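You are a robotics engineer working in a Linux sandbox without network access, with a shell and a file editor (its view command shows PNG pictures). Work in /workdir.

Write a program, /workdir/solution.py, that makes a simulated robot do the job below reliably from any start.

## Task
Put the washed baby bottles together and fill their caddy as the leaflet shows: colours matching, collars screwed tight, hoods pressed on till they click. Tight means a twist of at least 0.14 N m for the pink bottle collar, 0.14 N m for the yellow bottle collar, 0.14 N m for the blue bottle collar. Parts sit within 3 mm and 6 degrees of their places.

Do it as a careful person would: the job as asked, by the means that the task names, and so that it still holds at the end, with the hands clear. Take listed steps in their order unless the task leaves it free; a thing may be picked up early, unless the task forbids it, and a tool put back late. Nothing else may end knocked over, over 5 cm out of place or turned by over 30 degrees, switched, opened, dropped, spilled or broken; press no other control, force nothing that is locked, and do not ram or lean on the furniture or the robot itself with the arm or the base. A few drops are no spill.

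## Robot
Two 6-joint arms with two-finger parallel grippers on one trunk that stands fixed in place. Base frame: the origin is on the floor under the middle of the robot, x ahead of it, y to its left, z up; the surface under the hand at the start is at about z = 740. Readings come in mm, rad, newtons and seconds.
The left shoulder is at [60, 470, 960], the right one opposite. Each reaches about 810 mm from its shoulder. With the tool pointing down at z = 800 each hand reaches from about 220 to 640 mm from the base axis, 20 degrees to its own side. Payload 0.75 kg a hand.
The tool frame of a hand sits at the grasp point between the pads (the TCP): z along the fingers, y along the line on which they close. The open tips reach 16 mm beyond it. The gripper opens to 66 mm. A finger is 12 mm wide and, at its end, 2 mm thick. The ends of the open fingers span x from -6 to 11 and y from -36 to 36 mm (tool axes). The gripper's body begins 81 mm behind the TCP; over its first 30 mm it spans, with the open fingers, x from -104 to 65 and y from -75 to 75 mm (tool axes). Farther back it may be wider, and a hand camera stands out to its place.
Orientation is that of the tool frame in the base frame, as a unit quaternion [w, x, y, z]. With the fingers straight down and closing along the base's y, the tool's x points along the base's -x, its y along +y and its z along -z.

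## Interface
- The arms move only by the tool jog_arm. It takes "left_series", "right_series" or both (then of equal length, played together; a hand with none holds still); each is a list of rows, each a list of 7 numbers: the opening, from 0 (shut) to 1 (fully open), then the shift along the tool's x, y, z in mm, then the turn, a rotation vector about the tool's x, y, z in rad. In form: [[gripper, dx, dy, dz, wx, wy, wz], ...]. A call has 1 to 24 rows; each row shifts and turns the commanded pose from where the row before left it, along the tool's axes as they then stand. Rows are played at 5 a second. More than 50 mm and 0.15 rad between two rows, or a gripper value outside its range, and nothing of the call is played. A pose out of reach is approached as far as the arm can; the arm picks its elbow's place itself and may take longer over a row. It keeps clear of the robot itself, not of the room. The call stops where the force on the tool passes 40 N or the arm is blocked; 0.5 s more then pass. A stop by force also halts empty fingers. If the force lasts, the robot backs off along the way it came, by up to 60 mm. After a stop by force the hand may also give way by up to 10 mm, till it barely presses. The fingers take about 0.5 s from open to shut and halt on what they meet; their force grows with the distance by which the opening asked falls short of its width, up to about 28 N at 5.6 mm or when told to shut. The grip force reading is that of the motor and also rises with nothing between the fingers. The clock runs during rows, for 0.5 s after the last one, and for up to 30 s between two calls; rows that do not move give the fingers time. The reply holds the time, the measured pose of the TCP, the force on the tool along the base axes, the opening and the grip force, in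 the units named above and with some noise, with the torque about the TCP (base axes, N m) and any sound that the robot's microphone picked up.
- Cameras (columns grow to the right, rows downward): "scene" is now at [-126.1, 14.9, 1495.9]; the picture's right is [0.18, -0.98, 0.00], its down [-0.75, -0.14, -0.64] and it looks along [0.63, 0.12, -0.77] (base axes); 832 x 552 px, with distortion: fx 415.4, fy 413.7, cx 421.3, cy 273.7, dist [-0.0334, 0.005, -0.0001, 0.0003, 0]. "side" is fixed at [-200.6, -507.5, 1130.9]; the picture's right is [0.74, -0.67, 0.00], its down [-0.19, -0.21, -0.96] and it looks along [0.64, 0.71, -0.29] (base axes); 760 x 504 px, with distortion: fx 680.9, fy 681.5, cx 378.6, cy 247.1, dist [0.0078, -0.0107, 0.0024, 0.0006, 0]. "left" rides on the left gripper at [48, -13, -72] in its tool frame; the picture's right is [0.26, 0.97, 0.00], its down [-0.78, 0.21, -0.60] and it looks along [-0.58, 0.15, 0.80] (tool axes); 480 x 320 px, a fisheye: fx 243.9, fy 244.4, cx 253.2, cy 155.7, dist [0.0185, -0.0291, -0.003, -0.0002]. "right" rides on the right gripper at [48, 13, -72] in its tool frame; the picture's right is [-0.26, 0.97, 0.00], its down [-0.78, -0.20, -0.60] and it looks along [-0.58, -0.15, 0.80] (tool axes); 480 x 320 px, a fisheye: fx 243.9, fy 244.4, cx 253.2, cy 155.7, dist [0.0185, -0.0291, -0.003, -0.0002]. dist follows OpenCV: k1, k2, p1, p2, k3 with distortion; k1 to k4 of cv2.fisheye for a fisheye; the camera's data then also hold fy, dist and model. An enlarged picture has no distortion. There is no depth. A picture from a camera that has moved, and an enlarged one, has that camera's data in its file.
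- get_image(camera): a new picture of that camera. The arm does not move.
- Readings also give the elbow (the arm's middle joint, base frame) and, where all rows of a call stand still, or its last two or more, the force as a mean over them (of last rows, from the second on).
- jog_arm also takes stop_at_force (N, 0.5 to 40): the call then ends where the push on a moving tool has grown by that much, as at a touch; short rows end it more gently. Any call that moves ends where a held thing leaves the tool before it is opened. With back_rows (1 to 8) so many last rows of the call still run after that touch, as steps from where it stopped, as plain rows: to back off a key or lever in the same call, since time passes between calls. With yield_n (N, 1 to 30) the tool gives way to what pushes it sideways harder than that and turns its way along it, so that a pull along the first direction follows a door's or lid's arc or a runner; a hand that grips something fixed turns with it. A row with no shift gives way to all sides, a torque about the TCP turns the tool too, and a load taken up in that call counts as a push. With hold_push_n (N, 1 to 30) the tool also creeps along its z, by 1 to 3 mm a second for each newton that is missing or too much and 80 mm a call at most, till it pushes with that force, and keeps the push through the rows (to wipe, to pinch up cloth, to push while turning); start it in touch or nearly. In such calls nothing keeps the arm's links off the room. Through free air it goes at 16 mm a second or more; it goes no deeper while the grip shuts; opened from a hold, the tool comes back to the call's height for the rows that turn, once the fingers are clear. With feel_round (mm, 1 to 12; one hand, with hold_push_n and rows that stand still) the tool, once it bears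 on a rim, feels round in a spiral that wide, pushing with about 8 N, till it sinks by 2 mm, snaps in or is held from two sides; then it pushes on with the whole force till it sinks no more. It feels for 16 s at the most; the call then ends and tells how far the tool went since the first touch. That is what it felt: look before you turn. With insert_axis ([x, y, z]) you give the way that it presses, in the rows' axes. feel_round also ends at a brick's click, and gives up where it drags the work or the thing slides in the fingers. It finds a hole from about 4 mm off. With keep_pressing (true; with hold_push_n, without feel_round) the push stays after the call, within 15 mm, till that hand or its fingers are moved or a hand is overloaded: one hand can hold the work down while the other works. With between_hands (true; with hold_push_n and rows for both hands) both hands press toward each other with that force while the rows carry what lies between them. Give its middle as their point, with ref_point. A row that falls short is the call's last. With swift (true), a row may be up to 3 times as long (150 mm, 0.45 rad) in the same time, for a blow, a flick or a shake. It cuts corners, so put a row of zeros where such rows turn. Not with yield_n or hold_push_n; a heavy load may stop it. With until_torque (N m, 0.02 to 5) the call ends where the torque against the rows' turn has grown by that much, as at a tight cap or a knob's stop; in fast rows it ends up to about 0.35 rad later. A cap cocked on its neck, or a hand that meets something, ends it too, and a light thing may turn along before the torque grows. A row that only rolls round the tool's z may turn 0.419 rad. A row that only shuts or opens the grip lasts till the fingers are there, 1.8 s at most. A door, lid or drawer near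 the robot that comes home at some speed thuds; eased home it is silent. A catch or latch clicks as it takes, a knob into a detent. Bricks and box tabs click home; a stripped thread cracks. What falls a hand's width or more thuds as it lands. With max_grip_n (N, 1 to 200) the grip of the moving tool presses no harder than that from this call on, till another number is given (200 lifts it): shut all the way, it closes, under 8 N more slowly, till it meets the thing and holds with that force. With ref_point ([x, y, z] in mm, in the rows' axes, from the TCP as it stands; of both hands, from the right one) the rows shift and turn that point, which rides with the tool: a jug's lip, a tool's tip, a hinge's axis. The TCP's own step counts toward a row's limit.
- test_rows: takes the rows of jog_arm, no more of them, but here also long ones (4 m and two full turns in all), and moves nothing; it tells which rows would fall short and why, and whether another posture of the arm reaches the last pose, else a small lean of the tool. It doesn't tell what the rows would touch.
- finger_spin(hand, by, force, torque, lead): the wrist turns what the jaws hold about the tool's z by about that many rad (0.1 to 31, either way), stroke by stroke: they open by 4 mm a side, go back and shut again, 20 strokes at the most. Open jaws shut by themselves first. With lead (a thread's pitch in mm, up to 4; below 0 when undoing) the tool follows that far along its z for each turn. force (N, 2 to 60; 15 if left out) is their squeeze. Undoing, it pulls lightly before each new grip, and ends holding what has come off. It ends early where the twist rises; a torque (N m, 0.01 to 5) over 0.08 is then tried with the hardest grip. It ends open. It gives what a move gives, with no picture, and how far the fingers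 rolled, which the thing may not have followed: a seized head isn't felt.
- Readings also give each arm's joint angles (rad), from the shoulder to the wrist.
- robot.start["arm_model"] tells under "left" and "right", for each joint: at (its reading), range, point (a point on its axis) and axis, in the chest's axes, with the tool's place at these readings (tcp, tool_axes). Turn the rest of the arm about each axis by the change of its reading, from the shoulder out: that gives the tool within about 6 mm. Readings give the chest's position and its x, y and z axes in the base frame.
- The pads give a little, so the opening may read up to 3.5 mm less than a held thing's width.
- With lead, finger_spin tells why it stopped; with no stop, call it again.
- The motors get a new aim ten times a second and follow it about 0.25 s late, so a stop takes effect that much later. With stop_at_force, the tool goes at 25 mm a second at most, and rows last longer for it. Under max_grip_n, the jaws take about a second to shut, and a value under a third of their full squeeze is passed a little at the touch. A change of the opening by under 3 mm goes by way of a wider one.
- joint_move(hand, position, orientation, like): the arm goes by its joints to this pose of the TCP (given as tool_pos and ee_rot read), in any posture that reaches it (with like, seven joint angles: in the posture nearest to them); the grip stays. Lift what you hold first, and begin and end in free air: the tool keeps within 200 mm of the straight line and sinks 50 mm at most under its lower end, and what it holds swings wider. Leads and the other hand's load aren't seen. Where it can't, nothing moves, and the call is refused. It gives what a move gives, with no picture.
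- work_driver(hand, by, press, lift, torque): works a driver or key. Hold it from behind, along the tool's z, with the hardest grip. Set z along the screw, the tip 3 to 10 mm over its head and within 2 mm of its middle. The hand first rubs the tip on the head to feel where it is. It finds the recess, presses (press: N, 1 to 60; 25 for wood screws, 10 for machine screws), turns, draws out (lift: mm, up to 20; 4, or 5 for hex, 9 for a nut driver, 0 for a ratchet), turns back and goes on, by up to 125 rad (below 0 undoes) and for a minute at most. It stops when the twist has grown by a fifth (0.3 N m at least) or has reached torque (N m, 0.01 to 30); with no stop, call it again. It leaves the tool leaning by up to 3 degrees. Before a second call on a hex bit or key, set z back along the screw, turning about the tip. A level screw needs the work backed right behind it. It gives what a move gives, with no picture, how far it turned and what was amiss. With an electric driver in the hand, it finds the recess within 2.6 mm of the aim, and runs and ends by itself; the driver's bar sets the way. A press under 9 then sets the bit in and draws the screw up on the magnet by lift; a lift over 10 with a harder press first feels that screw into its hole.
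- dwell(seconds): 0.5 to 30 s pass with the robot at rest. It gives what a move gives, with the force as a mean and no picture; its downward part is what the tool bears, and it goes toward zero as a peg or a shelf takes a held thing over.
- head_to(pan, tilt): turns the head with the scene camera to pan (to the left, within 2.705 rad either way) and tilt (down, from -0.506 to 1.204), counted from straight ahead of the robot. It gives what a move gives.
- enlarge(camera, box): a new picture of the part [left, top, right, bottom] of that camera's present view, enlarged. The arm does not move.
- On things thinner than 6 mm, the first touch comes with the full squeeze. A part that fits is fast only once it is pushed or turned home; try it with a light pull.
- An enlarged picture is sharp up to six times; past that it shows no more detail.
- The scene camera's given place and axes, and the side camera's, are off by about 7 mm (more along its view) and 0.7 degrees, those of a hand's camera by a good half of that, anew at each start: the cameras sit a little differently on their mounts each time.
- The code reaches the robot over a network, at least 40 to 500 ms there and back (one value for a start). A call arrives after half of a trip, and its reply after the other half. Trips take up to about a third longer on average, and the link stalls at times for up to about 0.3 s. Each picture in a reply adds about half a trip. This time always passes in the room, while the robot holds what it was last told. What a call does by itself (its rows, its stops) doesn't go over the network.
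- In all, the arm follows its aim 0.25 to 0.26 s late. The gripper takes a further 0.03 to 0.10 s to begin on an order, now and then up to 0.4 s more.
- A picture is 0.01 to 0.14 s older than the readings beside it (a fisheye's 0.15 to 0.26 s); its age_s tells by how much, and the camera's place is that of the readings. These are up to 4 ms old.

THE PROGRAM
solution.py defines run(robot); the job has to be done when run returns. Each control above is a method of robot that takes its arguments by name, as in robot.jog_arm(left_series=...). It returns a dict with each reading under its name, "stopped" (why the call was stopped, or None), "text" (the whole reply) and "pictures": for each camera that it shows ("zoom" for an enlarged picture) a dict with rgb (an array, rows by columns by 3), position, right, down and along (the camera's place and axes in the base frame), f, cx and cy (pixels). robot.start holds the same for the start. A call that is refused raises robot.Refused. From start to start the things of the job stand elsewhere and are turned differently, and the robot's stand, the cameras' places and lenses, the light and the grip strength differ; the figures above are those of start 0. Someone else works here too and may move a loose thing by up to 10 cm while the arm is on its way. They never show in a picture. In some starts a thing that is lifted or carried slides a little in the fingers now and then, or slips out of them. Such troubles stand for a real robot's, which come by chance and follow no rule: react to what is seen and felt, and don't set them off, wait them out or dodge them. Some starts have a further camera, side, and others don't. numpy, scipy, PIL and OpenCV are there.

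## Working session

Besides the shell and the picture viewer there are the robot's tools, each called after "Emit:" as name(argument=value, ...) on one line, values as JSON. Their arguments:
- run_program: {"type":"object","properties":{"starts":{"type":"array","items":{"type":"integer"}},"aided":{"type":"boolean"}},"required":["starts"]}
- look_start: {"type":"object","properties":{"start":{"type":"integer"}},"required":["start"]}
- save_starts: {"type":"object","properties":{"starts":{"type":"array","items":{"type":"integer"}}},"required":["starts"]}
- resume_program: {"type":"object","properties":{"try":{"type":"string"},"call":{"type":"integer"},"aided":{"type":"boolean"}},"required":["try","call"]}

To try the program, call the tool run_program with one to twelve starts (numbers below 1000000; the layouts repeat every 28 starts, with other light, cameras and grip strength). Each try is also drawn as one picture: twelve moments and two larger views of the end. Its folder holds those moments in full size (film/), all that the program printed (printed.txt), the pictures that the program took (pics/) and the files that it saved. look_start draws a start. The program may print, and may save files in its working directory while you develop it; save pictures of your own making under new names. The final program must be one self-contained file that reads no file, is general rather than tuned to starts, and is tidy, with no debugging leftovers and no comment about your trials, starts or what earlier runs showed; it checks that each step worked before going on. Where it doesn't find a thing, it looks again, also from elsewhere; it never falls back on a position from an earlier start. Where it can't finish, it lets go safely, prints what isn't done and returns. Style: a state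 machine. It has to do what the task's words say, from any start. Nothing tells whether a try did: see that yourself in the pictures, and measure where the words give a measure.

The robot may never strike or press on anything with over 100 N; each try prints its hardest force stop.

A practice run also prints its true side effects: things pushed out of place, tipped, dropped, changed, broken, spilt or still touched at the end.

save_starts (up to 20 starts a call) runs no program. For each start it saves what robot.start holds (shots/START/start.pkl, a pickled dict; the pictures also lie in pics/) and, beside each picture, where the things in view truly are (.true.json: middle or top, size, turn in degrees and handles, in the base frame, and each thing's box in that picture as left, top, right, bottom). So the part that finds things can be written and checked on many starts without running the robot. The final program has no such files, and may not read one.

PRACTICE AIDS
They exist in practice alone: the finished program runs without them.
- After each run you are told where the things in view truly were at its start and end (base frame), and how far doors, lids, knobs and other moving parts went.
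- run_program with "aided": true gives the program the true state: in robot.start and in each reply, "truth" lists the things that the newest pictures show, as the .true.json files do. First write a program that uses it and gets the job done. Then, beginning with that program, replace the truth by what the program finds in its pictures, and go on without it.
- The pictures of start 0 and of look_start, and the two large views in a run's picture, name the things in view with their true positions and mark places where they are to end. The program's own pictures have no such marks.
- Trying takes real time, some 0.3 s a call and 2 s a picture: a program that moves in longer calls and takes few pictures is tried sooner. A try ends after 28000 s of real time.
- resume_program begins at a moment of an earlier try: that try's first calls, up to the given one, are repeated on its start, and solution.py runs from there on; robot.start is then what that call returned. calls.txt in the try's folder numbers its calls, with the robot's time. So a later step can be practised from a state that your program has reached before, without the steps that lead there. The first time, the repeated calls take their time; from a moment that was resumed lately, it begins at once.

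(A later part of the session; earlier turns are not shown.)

View /workdir/tmp/check115.png

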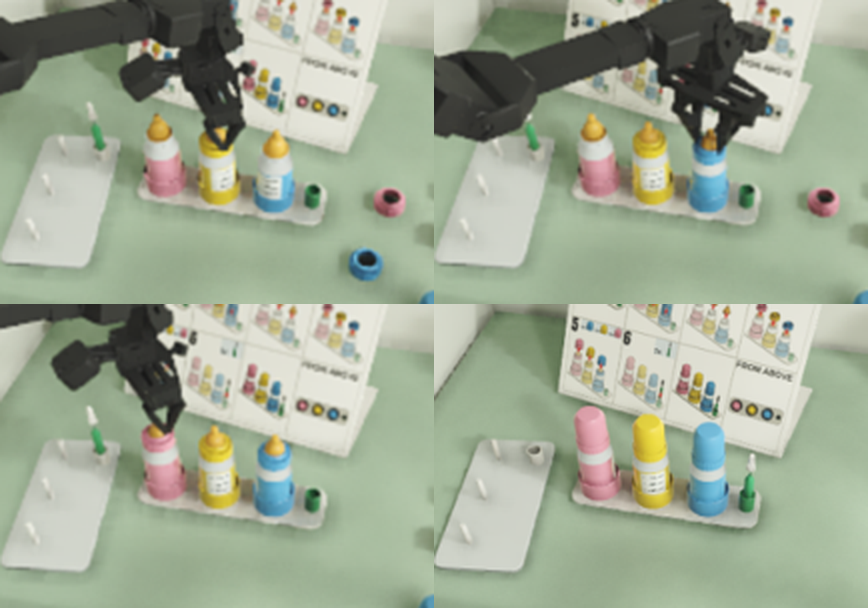

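Emit:
run_program(starts=[124,125,126,127,5003,17011,40420,98765,250001,333340,612345,870013])

```text
start 124: the program ran to its end; ended at 1302 s after 674 calls; force stops 0; side effects: none; picture: runs/023_start124/film.png
truly, at the start (base frame, mm): pink baby bottle middle [531.0, 500.0, 800.0], turned 59.0 degrees; bottle teat middle [411.0, 297.0, 760.0], turned 106.0 degrees; yellow baby bottle middle [604.0, 456.0, 800.0], turned 129.0 degrees; bottle teat middle [404.0, 202.0, 760.0], turned 77.0 degrees; blue baby bottle middle [459.0, 544.0, 800.0], turned -161.0 degrees; bottle teat middle [385.0, 100.0, 760.0], turned 74.0 degrees; teat brush middle [572.0, 403.0, 805.0], turned 59.0 degrees; pink bottle collar middle [511.0, -39.0, 751.0], turned 94.0 degrees; pink bottle hood middle [439.0, -110.0, 762.0], turned 118.0 degrees; yellow bottle collar middle [289.0, -32.0, 751.0], turned 74.0 degrees; yellow bottle hood middle [535.0, -171.0, 762.0], turned 70.0 degrees; blue bottle collar middle [367.0, -29.0, 751.0], turned 56.0 degrees; blue bottle hood middle [345.0, -146.0, 762.0], turned 104.0 degrees; baby bottle caddy middle [495.0, 175.0, 760.0], turned -90.0 degrees; bottle drying board middle [521.0, 483.0, 765.0], turned -121.0 degrees; juicer lid middle [350.0, -355.0, 782.0], turned 90.0 degrees
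truly, at the end (base frame, mm): pink baby bottle middle [495.0, 280.0, 801.0], turned 74.0 degrees; bottle teat middle [496.0, 111.0, 870.0], turned 98.0 degrees; yellow baby bottle middle [495.0, 195.0, 801.0], turned -18.0 degrees; bottle teat middle [495.0, 195.0, 870.0], turned 45.0 degrees; blue baby bottle middle [495.0, 110.0, 801.0], turned -72.0 degrees; bottle teat middle [494.0, 280.0, 870.0], turned 60.0 degrees; teat brush middle [495.0, 49.0, 806.0], turned 102.0 degrees; pink bottle collar middle [495.0, 280.0, 854.0], turned 167.0 degrees; pink bottle hood middle [495.0, 280.0, 880.0], turned 163.0 degrees; yellow bottle collar middle [495.0, 195.0, 854.0], turned 151.0 degrees; yellow bottle hood middle [495.0, 195.0, 880.0], turned 118.0 degrees; blue bottle collar middle [495.0, 110.0, 854.0], turned 136.0 degrees; blue bottle hood middle [495.0, 110.0, 880.0], turned 140.0 degrees; juicer lid middle [350.0, -355.0, 782.0], turned 90.0 degrees; juicer motor middle [470.0, -525.0, 802.0], turned -90.0 degrees; juicer auger middle [400.0, -655.0, 773.0], turned 107.0 degrees
PICK: the pink collar is not where it was
All is done.

start 125: the program ran to its end; ended at 1287 s after 683 calls; force stops 0; side effects: none; picture: runs/023_start125/film.png
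truly, at the start (base frame, mm): pink baby bottle middle [450.0, 474.0, 800.0], turned 79.0 degrees; bottle teat middle [311.0, 270.0, 760.0], turned 91.0 degrees; yellow baby bottle middle [533.0, 458.0, 800.0], turned 149.0 degrees; bottle teat middle [368.0, 200.0, 760.0], turned 64.0 degrees; blue baby bottle middle [366.0, 490.0, 800.0], turned -141.0 degrees; bottle teat middle [384.0, 72.0, 760.0], turned 78.0 degrees; teat brush middle [521.0, 397.0, 805.0], turned 79.0 degrees; pink bottle collar middle [594.0, -11.0, 751.0], turned 105.0 degrees; pink bottle hood middle [456.0, -172.0, 762.0], turned 102.0 degrees; yellow bottle collar middle [372.0, -23.0, 751.0], turned 106.0 degrees; yellow bottle hood middle [572.0, -166.0, 762.0], turned 119.0 degrees; blue bottle collar middle [482.0, -56.0, 751.0], turned 58.0 degrees; blue bottle hood middle [315.0, -166.0, 762.0], turned 101.0 degrees; bottle drying board middle [446.0, 454.0, 765.0], turned -101.0 degrees; baby bottle caddy middle [495.0, 175.0, 760.0], turned -90.0 degrees; juicer lid middle [350.0, -355.0, 782.0], turned 90.0 degrees
truly, at the end (base frame, mm): pink baby bottle middle [495.0, 280.0, 801.0], turned 58.0 degrees; bottle teat middle [494.0, 280.0, 870.0], turned 79.0 degrees; yellow baby bottle middle [494.0, 195.0, 801.0], turned -14.0 degrees; bottle teat middle [493.0, 196.0, 870.0], turned 33.0 degrees; blue baby bottle middle [495.0, 111.0, 801.0], turned -154.0 degrees; bottle teat middle [494.0, 111.0, 870.0], turned 25.0 degrees; teat brush middle [496.0, 50.0, 806.0], turned 125.0 degrees; pink bottle collar middle [495.0, 280.0, 854.0], turned -129.0 degrees; pink bottle hood middle [495.0, 280.0, 880.0], turned 161.0 degrees; yellow bottle collar middle [494.0,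 195.0, 854.0], turned 178.0 degrees; yellow bottle hood middle [494.0, 195.0, 880.0], turned 163.0 degrees; blue bottle collar middle [495.0, 111.0, 854.0], turned 100.0 degrees; blue bottle hood middle [495.0, 111.0, 880.0], turned 135.0 degrees; juicer lid middle [350.0, -355.0, 782.0], turned 90.0 degrees; juicer motor middle [470.0, -525.0, 802.0], turned -90.0 degrees; bottle drying board middle [445.0, 454.0, 765.0], turned -101.0 degrees
PICK: the yellow bottle has shifted
All is done.

start 126: the program ran to its end; ended at 1207 s after 649 calls; force stops 0; side effects: none; picture: runs/023_start126/film.png
truly, at the start (base frame, mm): pink baby bottle middle [442.0, 496.0, 800.0], turned 64.0 degrees; bottle teat middle [394.0, 275.0, 760.0], turned 115.0 degrees; yellow baby bottle middle [518.0, 459.0, 800.0], turned 134.0 degrees; bottle teat middle [402.0, 166.0, 760.0], turned 84.0 degrees; blue baby bottle middle [366.0, 534.0, 800.0], turned -156.0 degrees; bottle teat middle [307.0, 192.0, 760.0], turned 85.0 degrees; teat brush middle [491.0, 403.0, 805.0], turned 64.0 degrees; pink bottle collar middle [521.0, -17.0, 751.0], turned 78.0 degrees; pink bottle hood middle [335.0, -49.0, 762.0], turned 74.0 degrees; yellow bottle collar middle [365.0, 23.0, 751.0], turned 90.0 degrees; yellow bottle hood middle [506.0, -184.0, 762.0], turned 60.0 degrees; blue bottle collar middle [441.0, -32.0, 751.0], turned 85.0 degrees; blue bottle hood middle [414.0, -139.0, 762.0], turned 67.0 degrees; bottle drying board middle [433.0, 478.0, 765.0], turned -116.0 degrees; baby bottle caddy middle [495.0, 175.0, 760.0], turned -90.0 degrees; juicer lid middle [350.0, -355.0, 782.0], turned 90.0 degrees
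truly, at the end (base frame, mm): pink baby bottle middle [496.0, 280.0, 801.0], turned 75.0 degrees; bottle teat middle [495.0, 195.0, 870.0], turned 20.0 degrees; yellow baby bottle middle [495.0, 195.0, 801.0], turned -5.0 degrees; bottle teat middle [494.0, 109.0, 870.0], turned 116.0 degrees; blue baby bottle middle [495.0, 110.0, 801.0], turned -104.0 degrees; bottle teat middle [496.0, 279.0, 870.0], turned 87.0 degrees; teat brush middle [496.0, 49.0, 806.0], turned 100.0 degrees; pink bottle collar middle [496.0, 280.0, 854.0], turned 171.0 degrees; pink bottle hood middle [496.0, 280.0, 880.0], turned 113.0 degrees; yellow bottle collar middle [495.0, 195.0, 854.0], turned -166.0 degrees; yellow bottle hood middle [495.0, 195.0, 880.0], turned 105.0 degrees; blue bottle collar middle [495.0, 110.0, 854.0], turned 153.0 degrees; blue bottle hood middle [495.0, 110.0, 880.0], turned 102.0 degrees; juicer lid middle [350.0, -355.0, 782.0], turned 90.0 degrees; bottle drying board middle [433.0, 478.0, 765.0], turned -116.0 degrees; juicer motor middle [470.0, -525.0, 802.0], turned -90.0 degrees
All is done.

start 127: the program ran to its end; ended at 1350 s after 688 calls; force stops 0; side effects: none; picture: runs/023_start127/film.png
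truly, at the start (base frame, mm): pink baby bottle middle [508.0, 473.0, 800.0], turned 78.0 degrees; bottle teat middle [386.0, 255.0, 760.0], turned 114.0 degrees; yellow baby bottle middle [591.0, 455.0, 800.0], turned 148.0 degrees; bottle teat middle [406.0, 172.0, 760.0], turned 104.0 degrees; blue baby bottle middle [425.0, 490.0, 800.0], turned -142.0 degrees; bottle teat middle [330.0, 144.0, 760.0], turned 110.0 degrees; teat brush middle [578.0, 394.0, 805.0], turned 78.0 degrees; pink bottle collar middle [610.0, 44.0, 751.0], turned 76.0 degrees; pink bottle hood middle [454.0, -42.0, 762.0], turned 52.0 degrees; yellow bottle collar middle [363.0, 46.0, 751.0], turned 73.0 degrees; yellow bottle hood middle [550.0, -79.0, 762.0], turned 69.0 degrees; blue bottle collar middle [380.0, -59.0, 751.0], turned 89.0 degrees; blue bottle hood middle [417.0, -177.0, 762.0], turned 78.0 degrees; baby bottle caddy middle [495.0, 175.0, 760.0], turned -90.0 degrees; bottle drying board middle [504.0, 453.0, 765.0], turned -102.0 degrees; juicer lid middle [350.0, -355.0, 782.0], turned 90.0 degrees
truly, at the end (base frame, mm): pink baby bottle middle [494.0, 279.0, 801.0], turned 13.0 degrees; bottle teat middle [496.0, 110.0, 870.0], turned 58.0 degrees; yellow baby bottle middle [495.0, 195.0, 801.0], turned 13.0 degrees; bottle teat middle [494.0, 195.0, 870.0], turned 176.0 degrees; blue baby bottle middle [495.0, 110.0, 801.0], turned -142.0 degrees; bottle teat middle [494.0, 280.0, 870.0], turned 71.0 degrees; teat brush middle [496.0, 49.0, 806.0], turned 123.0 degrees; pink bottle collar middle [494.0, 279.0, 854.0], turned 143.0 degrees; pink bottle hood middle [494.0, 279.0, 880.0], turned 93.0 degrees; yellow bottle collar middle [495.0, 195.0,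 854.0], turned 175.0 degrees; yellow bottle hood middle [495.0, 195.0, 880.0], turned 120.0 degrees; blue bottle collar middle [495.0, 110.0, 854.0], turned 160.0 degrees; blue bottle hood middle [495.0, 110.0, 880.0], turned 123.0 degrees; juicer lid middle [350.0, -355.0, 782.0], turned 90.0 degrees; juicer motor middle [470.0, -525.0, 802.0], turned -90.0 degrees; bottle drying board middle [503.0, 452.0, 765.0], turned -102.0 degrees
PICK: the teat is not where it was
All is done.

start 5003: the program ran to its end; ended at 1165 s after 659 calls; force stops 0; side effects: none; picture: runs/023_start5003/film.png
truly, at the start (base frame, mm): pink baby bottle middle [507.0, 431.0, 800.0], turned 92.0 degrees; bottle teat middle [314.0, 277.0, 760.0], turned 81.0 degrees; yellow baby bottle middle [592.0, 435.0, 800.0], turned 162.0 degrees; bottle teat middle [412.0, 282.0, 760.0], turned 71.0 degrees; blue baby bottle middle [422.0, 428.0, 800.0], turned -128.0 degrees; bottle teat middle [304.0, 190.0, 760.0], turned 116.0 degrees; teat brush middle [594.0, 373.0, 805.0], turned 92.0 degrees; pink bottle collar middle [645.0, -41.0, 751.0], turned 53.0 degrees; pink bottle hood middle [528.0, -61.0, 762.0], turned 83.0 degrees; yellow bottle collar middle [332.0, -5.0, 751.0], turned 80.0 degrees; yellow bottle hood middle [623.0, -156.0, 762.0], turned 66.0 degrees; blue bottle collar middle [434.0, -37.0, 751.0], turned 98.0 degrees; blue bottle hood middle [298.0, -74.0, 762.0], turned 99.0 degrees; bottle drying board middle [507.0, 411.0, 765.0], turned -88.0 degrees; baby bottle caddy middle [495.0, 175.0, 760.0], turned -90.0 degrees; juicer lid middle [350.0, -355.0, 782.0], turned 90.0 degrees
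truly, at the end (base frame, mm): pink baby bottle middle [495.0, 280.0, 801.0], turned 34.0 degrees; bottle teat middle [495.0, 196.0, 870.0], turned 51.0 degrees; yellow baby bottle middle [495.0, 195.0, 801.0], turned -84.0 degrees; bottle teat middle [494.0, 111.0, 870.0], turned 45.0 degrees; blue baby bottle middle [495.0, 111.0, 801.0], turned -115.0 degrees; bottle teat middle [495.0, 280.0, 870.0], turned 117.0 degrees; teat brush middle [496.0, 49.0, 806.0], turned 178.0 degrees; pink bottle collar middle [495.0, 280.0, 854.0], turned 163.0 degrees; pink bottle hood middle [495.0, 280.0, 880.0], turned 127.0 degrees; yellow bottle collar middle [495.0, 195.0, 854.0], turned 167.0 degrees; yellow bottle hood middle [495.0, 195.0, 880.0], turned 113.0 degrees; blue bottle collar middle [495.0, 111.0, 854.0], turned -169.0 degrees; blue bottle hood middle [495.0, 111.0, 880.0], turned 125.0 degrees; juicer lid middle [350.0, -355.0, 782.0], turned 90.0 degrees; juicer motor middle [470.0, -525.0, 802.0], turned -90.0 degrees; juicer auger middle [400.0, -655.0, 773.0], turned 107.0 degrees
All is done.

start 17011: the program ran to its end; ended at 1316 s after 655 calls; force stops 0; side effects: none; picture: runs/023_start17011/film.png
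truly, at the start (base frame, mm): pink baby bottle middle [508.0, 472.0, 800.0], turned 78.0 degrees; bottle teat middle [386.0, 255.0, 760.0], turned 114.0 degrees; yellow baby bottle middle [591.0, 455.0, 800.0], turned 148.0 degrees; bottle teat middle [406.0, 172.0, 760.0], turned 104.0 degrees; blue baby bottle middle [425.0, 490.0, 800.0], turned -142.0 degrees; bottle teat middle [330.0, 143.0, 760.0], turned 110.0 degrees; teat brush middle [578.0, 394.0, 805.0], turned 78.0 degrees; pink bottle collar middle [610.0, 43.0, 751.0], turned 76.0 degrees; pink bottle hood middle [454.0, -42.0, 762.0], turned 52.0 degrees; yellow bottle collar middle [363.0, 46.0, 751.0], turned 73.0 degrees; yellow bottle hood middle [550.0, -80.0, 762.0], turned 69.0 degrees; blue bottle collar middle [380.0, -59.0, 751.0], turned 89.0 degrees; blue bottle hood middle [417.0, -177.0, 762.0], turned 78.0 degrees; bottle drying board middle [504.0, 453.0, 765.0], turned -102.0 degrees; baby bottle caddy middle [495.0, 175.0, 760.0], turned -90.0 degrees; juicer lid middle [350.0, -355.0, 782.0], turned 90.0 degrees
truly, at the end (base frame, mm): pink baby bottle middle [495.0, 280.0, 801.0], turned 65.0 degrees; bottle teat middle [495.0, 194.0, 870.0], turned 117.0 degrees; yellow baby bottle middle [495.0, 194.0, 801.0], turned -10.0 degrees; bottle teat middle [494.0, 110.0, 870.0], turned 73.0 degrees; blue baby bottle middle [494.0, 109.0, 801.0], turned 172.0 degrees; bottle teat middle [495.0, 281.0, 870.0], turned 124.0 degrees; teat brush middle [496.0, 49.0, 806.0], turned 122.0 degrees; pink bottle collar middle [495.0, 280.0, 854.0], turned -145.0 degrees; pink bottle hood middle [495.0, 280.0, 880.0], turned 92.0 degrees; yellow bottle collar middle [495.0, 194.0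, 854.0], turned 148.0 degrees; yellow bottle hood middle [495.0, 194.0, 880.0], turned 106.0 degrees; blue bottle collar middle [494.0, 109.0, 854.0], turned 93.0 degrees; blue bottle hood middle [494.0, 109.0, 880.0], turned 120.0 degrees; juicer lid middle [350.0, -355.0, 782.0], turned 90.0 degrees; juicer motor middle [470.0, -525.0, 802.0], turned -90.0 degrees; juicer auger middle [400.0, -655.0, 773.0], turned 107.0 degrees
All is done.

start 40420: the program ran to its end; ended at 1270 s after 694 calls; force stops 0; side effects: none; picture: runs/023_start40420/film.png
truly, at the start (base frame, mm): pink baby bottle middle [469.0, 469.0, 800.0], turned 79.0 degrees; bottle teat middle [361.0, 272.0, 760.0], turned 114.0 degrees; yellow baby bottle middle [552.0, 453.0, 800.0], turned 149.0 degrees; bottle teat middle [356.0, 171.0, 760.0], turned 103.0 degrees; blue baby bottle middle [385.0, 484.0, 800.0], turned -141.0 degrees; bottle teat middle [314.0, 103.0, 760.0], turned 105.0 degrees; teat brush middle [541.0, 392.0, 805.0], turned 79.0 degrees; pink bottle collar middle [516.0, -38.0, 751.0], turned 73.0 degrees; pink bottle hood middle [468.0, -123.0, 762.0], turned 87.0 degrees; yellow bottle collar middle [353.0, 13.0, 751.0], turned 98.0 degrees; yellow bottle hood middle [545.0, -135.0, 762.0], turned 78.0 degrees; blue bottle collar middle [433.0, -44.0, 751.0], turned 89.0 degrees; blue bottle hood middle [370.0, -138.0, 762.0], turned 95.0 degrees; baby bottle caddy middle [495.0, 175.0, 760.0], turned -90.0 degrees; bottle drying board middle [465.0, 449.0, 765.0], turned -101.0 degrees; baby bottle leaflet middle [701.0, 49.0, 873.0], turned -86.0 degrees
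truly, at the end (base frame, mm): pink baby bottle middle [496.0, 280.0, 801.0], turned 37.0 degrees; bottle teat middle [495.0, 110.0, 870.0], turned 73.0 degrees; yellow baby bottle middle [496.0, 195.0, 801.0], turned -21.0 degrees; bottle teat middle [496.0, 195.0, 870.0], turned 73.0 degrees; blue baby bottle middle [495.0, 109.0, 801.0], turned -111.0 degrees; bottle teat middle [497.0, 280.0, 870.0], turned 97.0 degrees; teat brush middle [496.0, 49.0, 806.0], turned 125.0 degrees; pink bottle collar middle [496.0, 280.0, 854.0], turned 166.0 degrees; pink bottle hood middle [496.0, 280.0, 880.0], turned 135.0 degrees; yellow bottle collar middle [496.0, 195.0, 854.0], turned 172.0 degrees; yellow bottle hood middle [496.0, 195.0, 880.0], turned 124.0 degrees; blue bottle collar middle [495.0, 109.0, 854.0], turned 159.0 degrees; blue bottle hood middle [495.0, 109.0, 880.0], turned 129.0 degrees; juicer lid middle [350.0, -355.0, 782.0], turned 90.0 degrees; juicer motor middle [470.0, -525.0, 802.0], turned -90.0 degrees; bottle drying board middle [465.0, 449.0, 765.0], turned -101.0 degrees
All is done.

start 98765: the program ran to its end; ended at 1086 s after 628 calls; force stops 0; side effects: none; picture: runs/023_start98765/film.png
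truly, at the start (base frame, mm): pink baby bottle middle [387.0, 474.0, 800.0], turned 96.0 degrees; bottle teat middle [378.0, 295.0, 760.0], turned 112.0 degrees; yellow baby bottle middle [471.0, 483.0, 800.0], turned 166.0 degrees; bottle teat middle [322.0, 170.0, 760.0], turned 84.0 degrees; blue baby bottle middle [302.0, 465.0, 800.0], turned -124.0 degrees; bottle teat middle [409.0, 73.0, 760.0], turned 81.0 degrees; teat brush middle [478.0, 421.0, 805.0], turned 96.0 degrees; pink bottle collar middle [511.0, -16.0, 751.0], turned 83.0 degrees; pink bottle hood middle [454.0, -174.0, 762.0], turned 110.0 degrees; yellow bottle collar middle [288.0, -49.0, 751.0], turned 75.0 degrees; yellow bottle hood middle [591.0, -173.0, 762.0], turned 111.0 degrees; blue bottle collar middle [319.0, 52.0, 751.0], turned 90.0 degrees; blue bottle hood middle [481.0, -89.0, 762.0], turned 74.0 degrees; bottle drying board middle [389.0, 454.0, 765.0], turned -84.0 degrees; baby bottle caddy middle [495.0, 175.0, 760.0], turned -90.0 degrees
truly, at the end (base frame, mm): pink baby bottle middle [497.0, 280.0, 801.0], turned 1.0 degrees; bottle teat middle [494.0, 195.0, 870.0], turned 85.0 degrees; yellow baby bottle middle [495.0, 195.0, 801.0], turned -82.0 degrees; bottle teat middle [497.0, 281.0, 870.0], turned 50.0 degrees; blue baby bottle middle [494.0, 110.0, 801.0], turned -169.0 degrees; bottle teat middle [493.0, 109.0, 870.0], turned -11.0 degrees; teat brush middle [495.0, 50.0, 806.0], turned 118.0 degrees; pink bottle collar middle [497.0, 280.0, 854.0], turned 139.0 degrees; pink bottle hood middle [497.0, 280.0, 880.0], turned 170.0 degrees; yellow bottle collar middle [495.0, 195.0, 854.0], turned 168.0 degrees; yellow bottle hood middle [495.0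, 195.0, 880.0], turned 157.0 degrees; blue bottle collar middle [494.0, 110.0, 854.0], turned 132.0 degrees; blue bottle hood middle [494.0, 110.0, 880.0], turned 116.0 degrees; juicer lid middle [350.0, -355.0, 782.0], turned 90.0 degrees; bottle drying board middle [389.0, 454.0, 765.0], turned -84.0 degrees; juicer motor middle [470.0, -525.0, 802.0], turned -90.0 degrees
All is done.

start 250001: the program ran to its end; ended at 1417 s after 716 calls; force stops 0; side effects: none; picture: runs/023_start250001/film.png
truly, at the start (base frame, mm): pink baby bottle middle [435.0, 450.0, 800.0], turned 101.0 degrees; bottle teat middle [301.0, 224.0, 760.0], turned 77.0 degrees; yellow baby bottle middle [518.0, 466.0, 800.0], turned 171.0 degrees; bottle teat middle [374.0, 238.0, 760.0], turned 68.0 degrees; blue baby bottle middle [351.0, 433.0, 800.0], turned -119.0 degrees; bottle teat middle [383.0, 53.0, 760.0], turned 60.0 degrees; teat brush middle [530.0, 405.0, 805.0], turned 101.0 degrees; pink bottle collar middle [588.0, 23.0, 751.0], turned 104.0 degrees; pink bottle hood middle [448.0, -137.0, 762.0], turned 116.0 degrees; yellow bottle collar middle [337.0, -38.0, 751.0], turned 67.0 degrees; yellow bottle hood middle [572.0, -163.0, 762.0], turned 78.0 degrees; blue bottle collar middle [512.0, -57.0, 751.0], turned 107.0 degrees; blue bottle hood middle [368.0, -158.0, 762.0], turned 97.0 degrees; baby bottle caddy middle [495.0, 175.0, 760.0], turned -90.0 degrees; bottle drying board middle [439.0, 430.0, 765.0], turned -79.0 degrees; juicer lid middle [350.0, -355.0, 782.0], turned 90.0 degrees
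truly, at the end (base frame, mm): pink baby bottle middle [495.0, 279.0, 801.0], turned -63.0 degrees; bottle teat middle [495.0, 280.0, 870.0], turned -15.0 degrees; yellow baby bottle middle [495.0, 194.0, 801.0], turned -164.0 degrees; bottle teat middle [494.0, 194.0, 870.0], turned -17.0 degrees; blue baby bottle middle [495.0, 110.0, 801.0], turned -136.0 degrees; bottle teat middle [495.0, 110.0, 870.0], turned 48.0 degrees; teat brush middle [496.0, 49.0, 806.0], turned 125.0 degrees; pink bottle collar middle [495.0, 279.0, 854.0], turned 140.0 degrees; pink bottle hood middle [495.0, 279.0, 880.0], turned 168.0 degrees; yellow bottle collar middle [495.0, 194.0, 854.0], turned 78.0 degrees; yellow bottle hood middle [495.0, 194.0, 880.0], turned 130.0 degrees; blue bottle collar middle [495.0, 110.0, 854.0], turned -154.0 degrees; blue bottle hood middle [495.0, 110.0, 880.0], turned 128.0 degrees; juicer lid middle [350.0, -355.0, 782.0], turned 90.0 degrees; bottle drying board middle [438.0, 430.0, 765.0], turned -79.0 degrees; juicer motor middle [470.0, -525.0, 802.0], turned -90.0 degrees
PICK: the pink collar is not where it was
All is done.

start 333340: the program ran to its end; ended at 1306 s after 748 calls; force stops 0; side effects: none; picture: runs/023_start333340/film.png
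truly, at the start (base frame, mm): pink baby bottle middle [389.0, 485.0, 800.0], turned 87.0 degrees; bottle teat middle [336.0, 269.0, 760.0], turned 117.0 degrees; yellow baby bottle middle [473.0, 481.0, 800.0], turned 157.0 degrees; bottle teat middle [412.0, 178.0, 760.0], turned 99.0 degrees; blue baby bottle middle [304.0, 489.0, 800.0], turned -133.0 degrees; bottle teat middle [368.0, 57.0, 760.0], turned 98.0 degrees; teat brush middle [471.0, 419.0, 805.0], turned 87.0 degrees; pink bottle collar middle [586.0, -64.0, 751.0], turned 81.0 degrees; pink bottle hood middle [454.0, -150.0, 762.0], turned 73.0 degrees; yellow bottle collar middle [285.0, -25.0, 751.0], turned 72.0 degrees; yellow bottle hood middle [583.0, -138.0, 762.0], turned 94.0 degrees; blue bottle collar middle [448.0, -21.0, 751.0], turned 79.0 degrees; blue bottle hood middle [341.0, -157.0, 762.0], turned 74.0 degrees; bottle drying board middle [388.0, 465.0, 765.0], turned -93.0 degrees; baby bottle caddy middle [495.0, 175.0, 760.0], turned -90.0 degrees; juicer lid middle [350.0, -355.0, 782.0], turned 90.0 degrees
truly, at the end (base frame, mm): pink baby bottle middle [494.0, 281.0, 801.0], turned 32.0 degrees; bottle teat middle [494.0, 281.0, 870.0], turned 88.0 degrees; yellow baby bottle middle [495.0, 196.0, 801.0], turned -1.0 degrees; bottle teat middle [495.0, 111.0, 870.0], turned -7.0 degrees; blue baby bottle middle [494.0, 111.0, 801.0], turned 171.0 degrees; bottle teat middle [494.0, 196.0, 870.0], turned 100.0 degrees; teat brush middle [494.0, 50.0, 806.0], turned 122.0 degrees; pink bottle collar middle [494.0, 281.0, 854.0], turned 156.0 degrees; pink bottle hood middle [494.0, 281.0, 880.0], turned 122.0 degrees; yellow bottle collar middle [495.0, 196.0,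 854.0], turned 174.0 degrees; yellow bottle hood middle [495.0, 196.0, 880.0], turned 135.0 degrees; blue bottle collar middle [494.0, 111.0, 854.0], turned 81.0 degrees; blue bottle hood middle [494.0, 111.0, 880.0], turned 129.0 degrees; juicer lid middle [350.0, -355.0, 782.0], turned 90.0 degrees; bottle drying board middle [388.0, 465.0, 765.0], turned -93.0 degrees; juicer motor middle [470.0, -525.0, 802.0], turned -90.0 degrees
PLACE: the blue collar has shifted
All is done.

start 612345: the program ran to its end; ended at 1291 s after 671 calls; force stops 0; side effects: none; picture: runs/023_start612345/film.png
truly, at the start (base frame, mm): pink baby bottle middle [450.0, 474.0, 800.0], turned 79.0 degrees; bottle teat middle [311.0, 270.0, 760.0], turned 91.0 degrees; yellow baby bottle middle [533.0, 458.0, 800.0], turned 149.0 degrees; bottle teat middle [368.0, 200.0, 760.0], turned 64.0 degrees; blue baby bottle middle [366.0, 490.0, 800.0], turned -141.0 degrees; bottle teat middle [384.0, 71.0, 760.0], turned 78.0 degrees; teat brush middle [522.0, 397.0, 805.0], turned 79.0 degrees; pink bottle collar middle [594.0, -11.0, 751.0], turned 105.0 degrees; pink bottle hood middle [456.0, -172.0, 762.0], turned 102.0 degrees; yellow bottle collar middle [372.0, -23.0, 751.0], turned 106.0 degrees; yellow bottle hood middle [572.0, -166.0, 762.0], turned 119.0 degrees; blue bottle collar middle [482.0, -56.0, 751.0], turned 58.0 degrees; blue bottle hood middle [315.0, -166.0, 762.0], turned 101.0 degrees; baby bottle caddy middle [495.0, 175.0, 760.0], turned -90.0 degrees; bottle drying board middle [446.0, 454.0, 765.0], turned -101.0 degrees; juicer lid middle [350.0, -355.0, 782.0], turned 90.0 degrees
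truly, at the end (base frame, mm): pink baby bottle middle [495.0, 280.0, 801.0], turned 44.0 degrees; bottle teat middle [496.0, 279.0, 870.0], turned 68.0 degrees; yellow baby bottle middle [494.0, 195.0, 801.0], turned -17.0 degrees; bottle teat middle [494.0, 195.0, 870.0], turned 23.0 degrees; blue baby bottle middle [495.0, 111.0, 801.0], turned -116.0 degrees; bottle teat middle [495.0, 111.0, 870.0], turned 58.0 degrees; teat brush middle [496.0, 49.0, 806.0], turned 125.0 degrees; pink bottle collar middle [495.0, 280.0, 854.0], turned -158.0 degrees; pink bottle hood middle [495.0, 280.0, 880.0], turned 160.0 degrees; yellow bottle collar middle [494.0, 195.0, 854.0], turned 171.0 degrees; yellow bottle hood middle [494.0, 195.0, 880.0], turned 165.0 degrees; blue bottle collar middle [495.0, 111.0, 854.0], turned 135.0 degrees; blue bottle hood middle [495.0, 111.0, 880.0], turned 138.0 degrees; juicer lid middle [350.0, -355.0, 782.0], turned 90.0 degrees; bottle drying board middle [446.0, 454.0, 765.0], turned -101.0 degrees; juicer motor middle [470.0, -525.0, 802.0], turned -90.0 degrees
All is done.

start 870013: the program ran to its end; ended at 1348 s after 709 calls; force stops 0; side effects: none; picture: runs/023_start870013/film.png
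truly, at the start (base frame, mm): pink baby bottle middle [470.0, 450.0, 800.0], turned 79.0 degrees; bottle teat middle [336.0, 258.0, 760.0], turned 77.0 degrees; yellow baby bottle middle [554.0, 434.0, 800.0], turned 149.0 degrees; bottle teat middle [410.0, 276.0, 760.0], turned 87.0 degrees; blue baby bottle middle [387.0, 465.0, 800.0], turned -141.0 degrees; bottle teat middle [327.0, 168.0, 760.0], turned 81.0 degrees; teat brush middle [542.0, 373.0, 805.0], turned 79.0 degrees; pink bottle collar middle [587.0, -26.0, 751.0], turned 100.0 degrees; pink bottle hood middle [480.0, -177.0, 762.0], turned 82.0 degrees; yellow bottle collar middle [350.0, -7.0, 751.0], turned 95.0 degrees; yellow bottle hood middle [613.0, -167.0, 762.0], turned 70.0 degrees; blue bottle collar middle [511.0, -33.0, 751.0], turned 98.0 degrees; blue bottle hood middle [392.0, -154.0, 762.0], turned 69.0 degrees; bottle drying board middle [467.0, 430.0, 765.0], turned -101.0 degrees; baby bottle caddy middle [495.0, 175.0, 760.0], turned -90.0 degrees; juicer lid middle [350.0, -355.0, 782.0], turned 90.0 degrees
truly, at the end (base frame, mm): pink baby bottle middle [495.0, 281.0, 801.0], turned 61.0 degrees; bottle teat middle [492.0, 195.0, 870.0], turned 45.0 degrees; yellow baby bottle middle [493.0, 195.0, 801.0], turned -14.0 degrees; bottle teat middle [491.0, 110.0, 870.0], turned 23.0 degrees; blue baby bottle middle [491.0, 111.0, 801.0], turned -133.0 degrees; bottle teat middle [494.0, 280.0, 870.0], turned 94.0 degrees; teat brush middle [492.0, 49.0, 806.0], turned 127.0 degrees; pink bottle collar middle [495.0, 281.0, 854.0], turned -130.0 degrees; pink bottle hood middle [495.0, 281.0, 880.0], turned 135.0 degrees; yellow bottle collar middle [493.0, 195.0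, 854.0], turned -178.0 degrees; yellow bottle hood middle [493.0, 195.0, 880.0], turned 117.0 degrees; blue bottle collar middle [491.0, 111.0, 854.0], turned 155.0 degrees; blue bottle hood middle [491.0, 111.0, 880.0], turned 106.0 degrees; juicer lid middle [350.0, -355.0, 782.0], turned 90.0 degrees; juicer motor middle [470.0, -525.0, 802.0], turned -90.0 degrees; bottle drying board middle [466.0, 430.0, 765.0], turned -101.0 degrees
All is done.
```

```bash
cd /workdir; grep -n -E '^(class|def) |^    def ' solution.py | wc -l; sed -n 1,60p solution.py
```

```text
214
"""Puts three baby bottles together in their caddy, and stands the brush in its tube.

The parts are found by laying models of them over the pictures. The same fits tell how far the arms and cameras are
from where they are read, so each look on the way makes the next move truer. The class Job, at the end, is the state
machine that goes through the leaflet's steps. Lengths are in mm, angles in rad unless named otherwise.
"""
import time
from collections import namedtuple
from enum import Enum, auto
from functools import lru_cache

import cv2
import numpy as np
from scipy.spatial import ConvexHull
from scipy.spatial.transform import Rotation

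X, Y, Z = np.eye(3)


# ---------------------------------------------------------------- geometry

def unit(v):
    v = np.asarray(v, float)
    return v / np.maximum(np.linalg.norm(v, axis=-1, keepdims=True), 1e-12)


def norm(v):
    return float(np.linalg.norm(v))


def turn(vector):
    """Rotation matrix of a rotation vector."""
    return cv2.Rodrigues(np.asarray(vector, float))[0]


def turn_vector(matrix):
    return Rotation.from_matrix(matrix).as_rotvec()


def swing(a, b):
    """The smallest rotation that takes direction a to direction b."""
    c = np.cross(unit(a), unit(b))
    if norm(c) < 1e-9 and np.dot(a, b) < 0:
        return turn(np.pi * unit(np.cross(a, [0.6, 0.48, 0.64])))
    return turn(unit(c) * np.arctan2(norm(c), unit(a) @ unit(b)))


def angle_between(a, b):
    return float(np.arccos(np.clip(unit(a) @ unit(b), -1, 1)))


def wrap(angle):
    return (angle + np.pi) % (2 * np.pi) - np.pi


class Pose:
    """A rigid transform: axes R (as columns) and origin p in mm."""

    def __init__(self, R=None, p=(0, 0, 0)):
        self.R = np.eye(3) if R is None else np.array(R, float)
```

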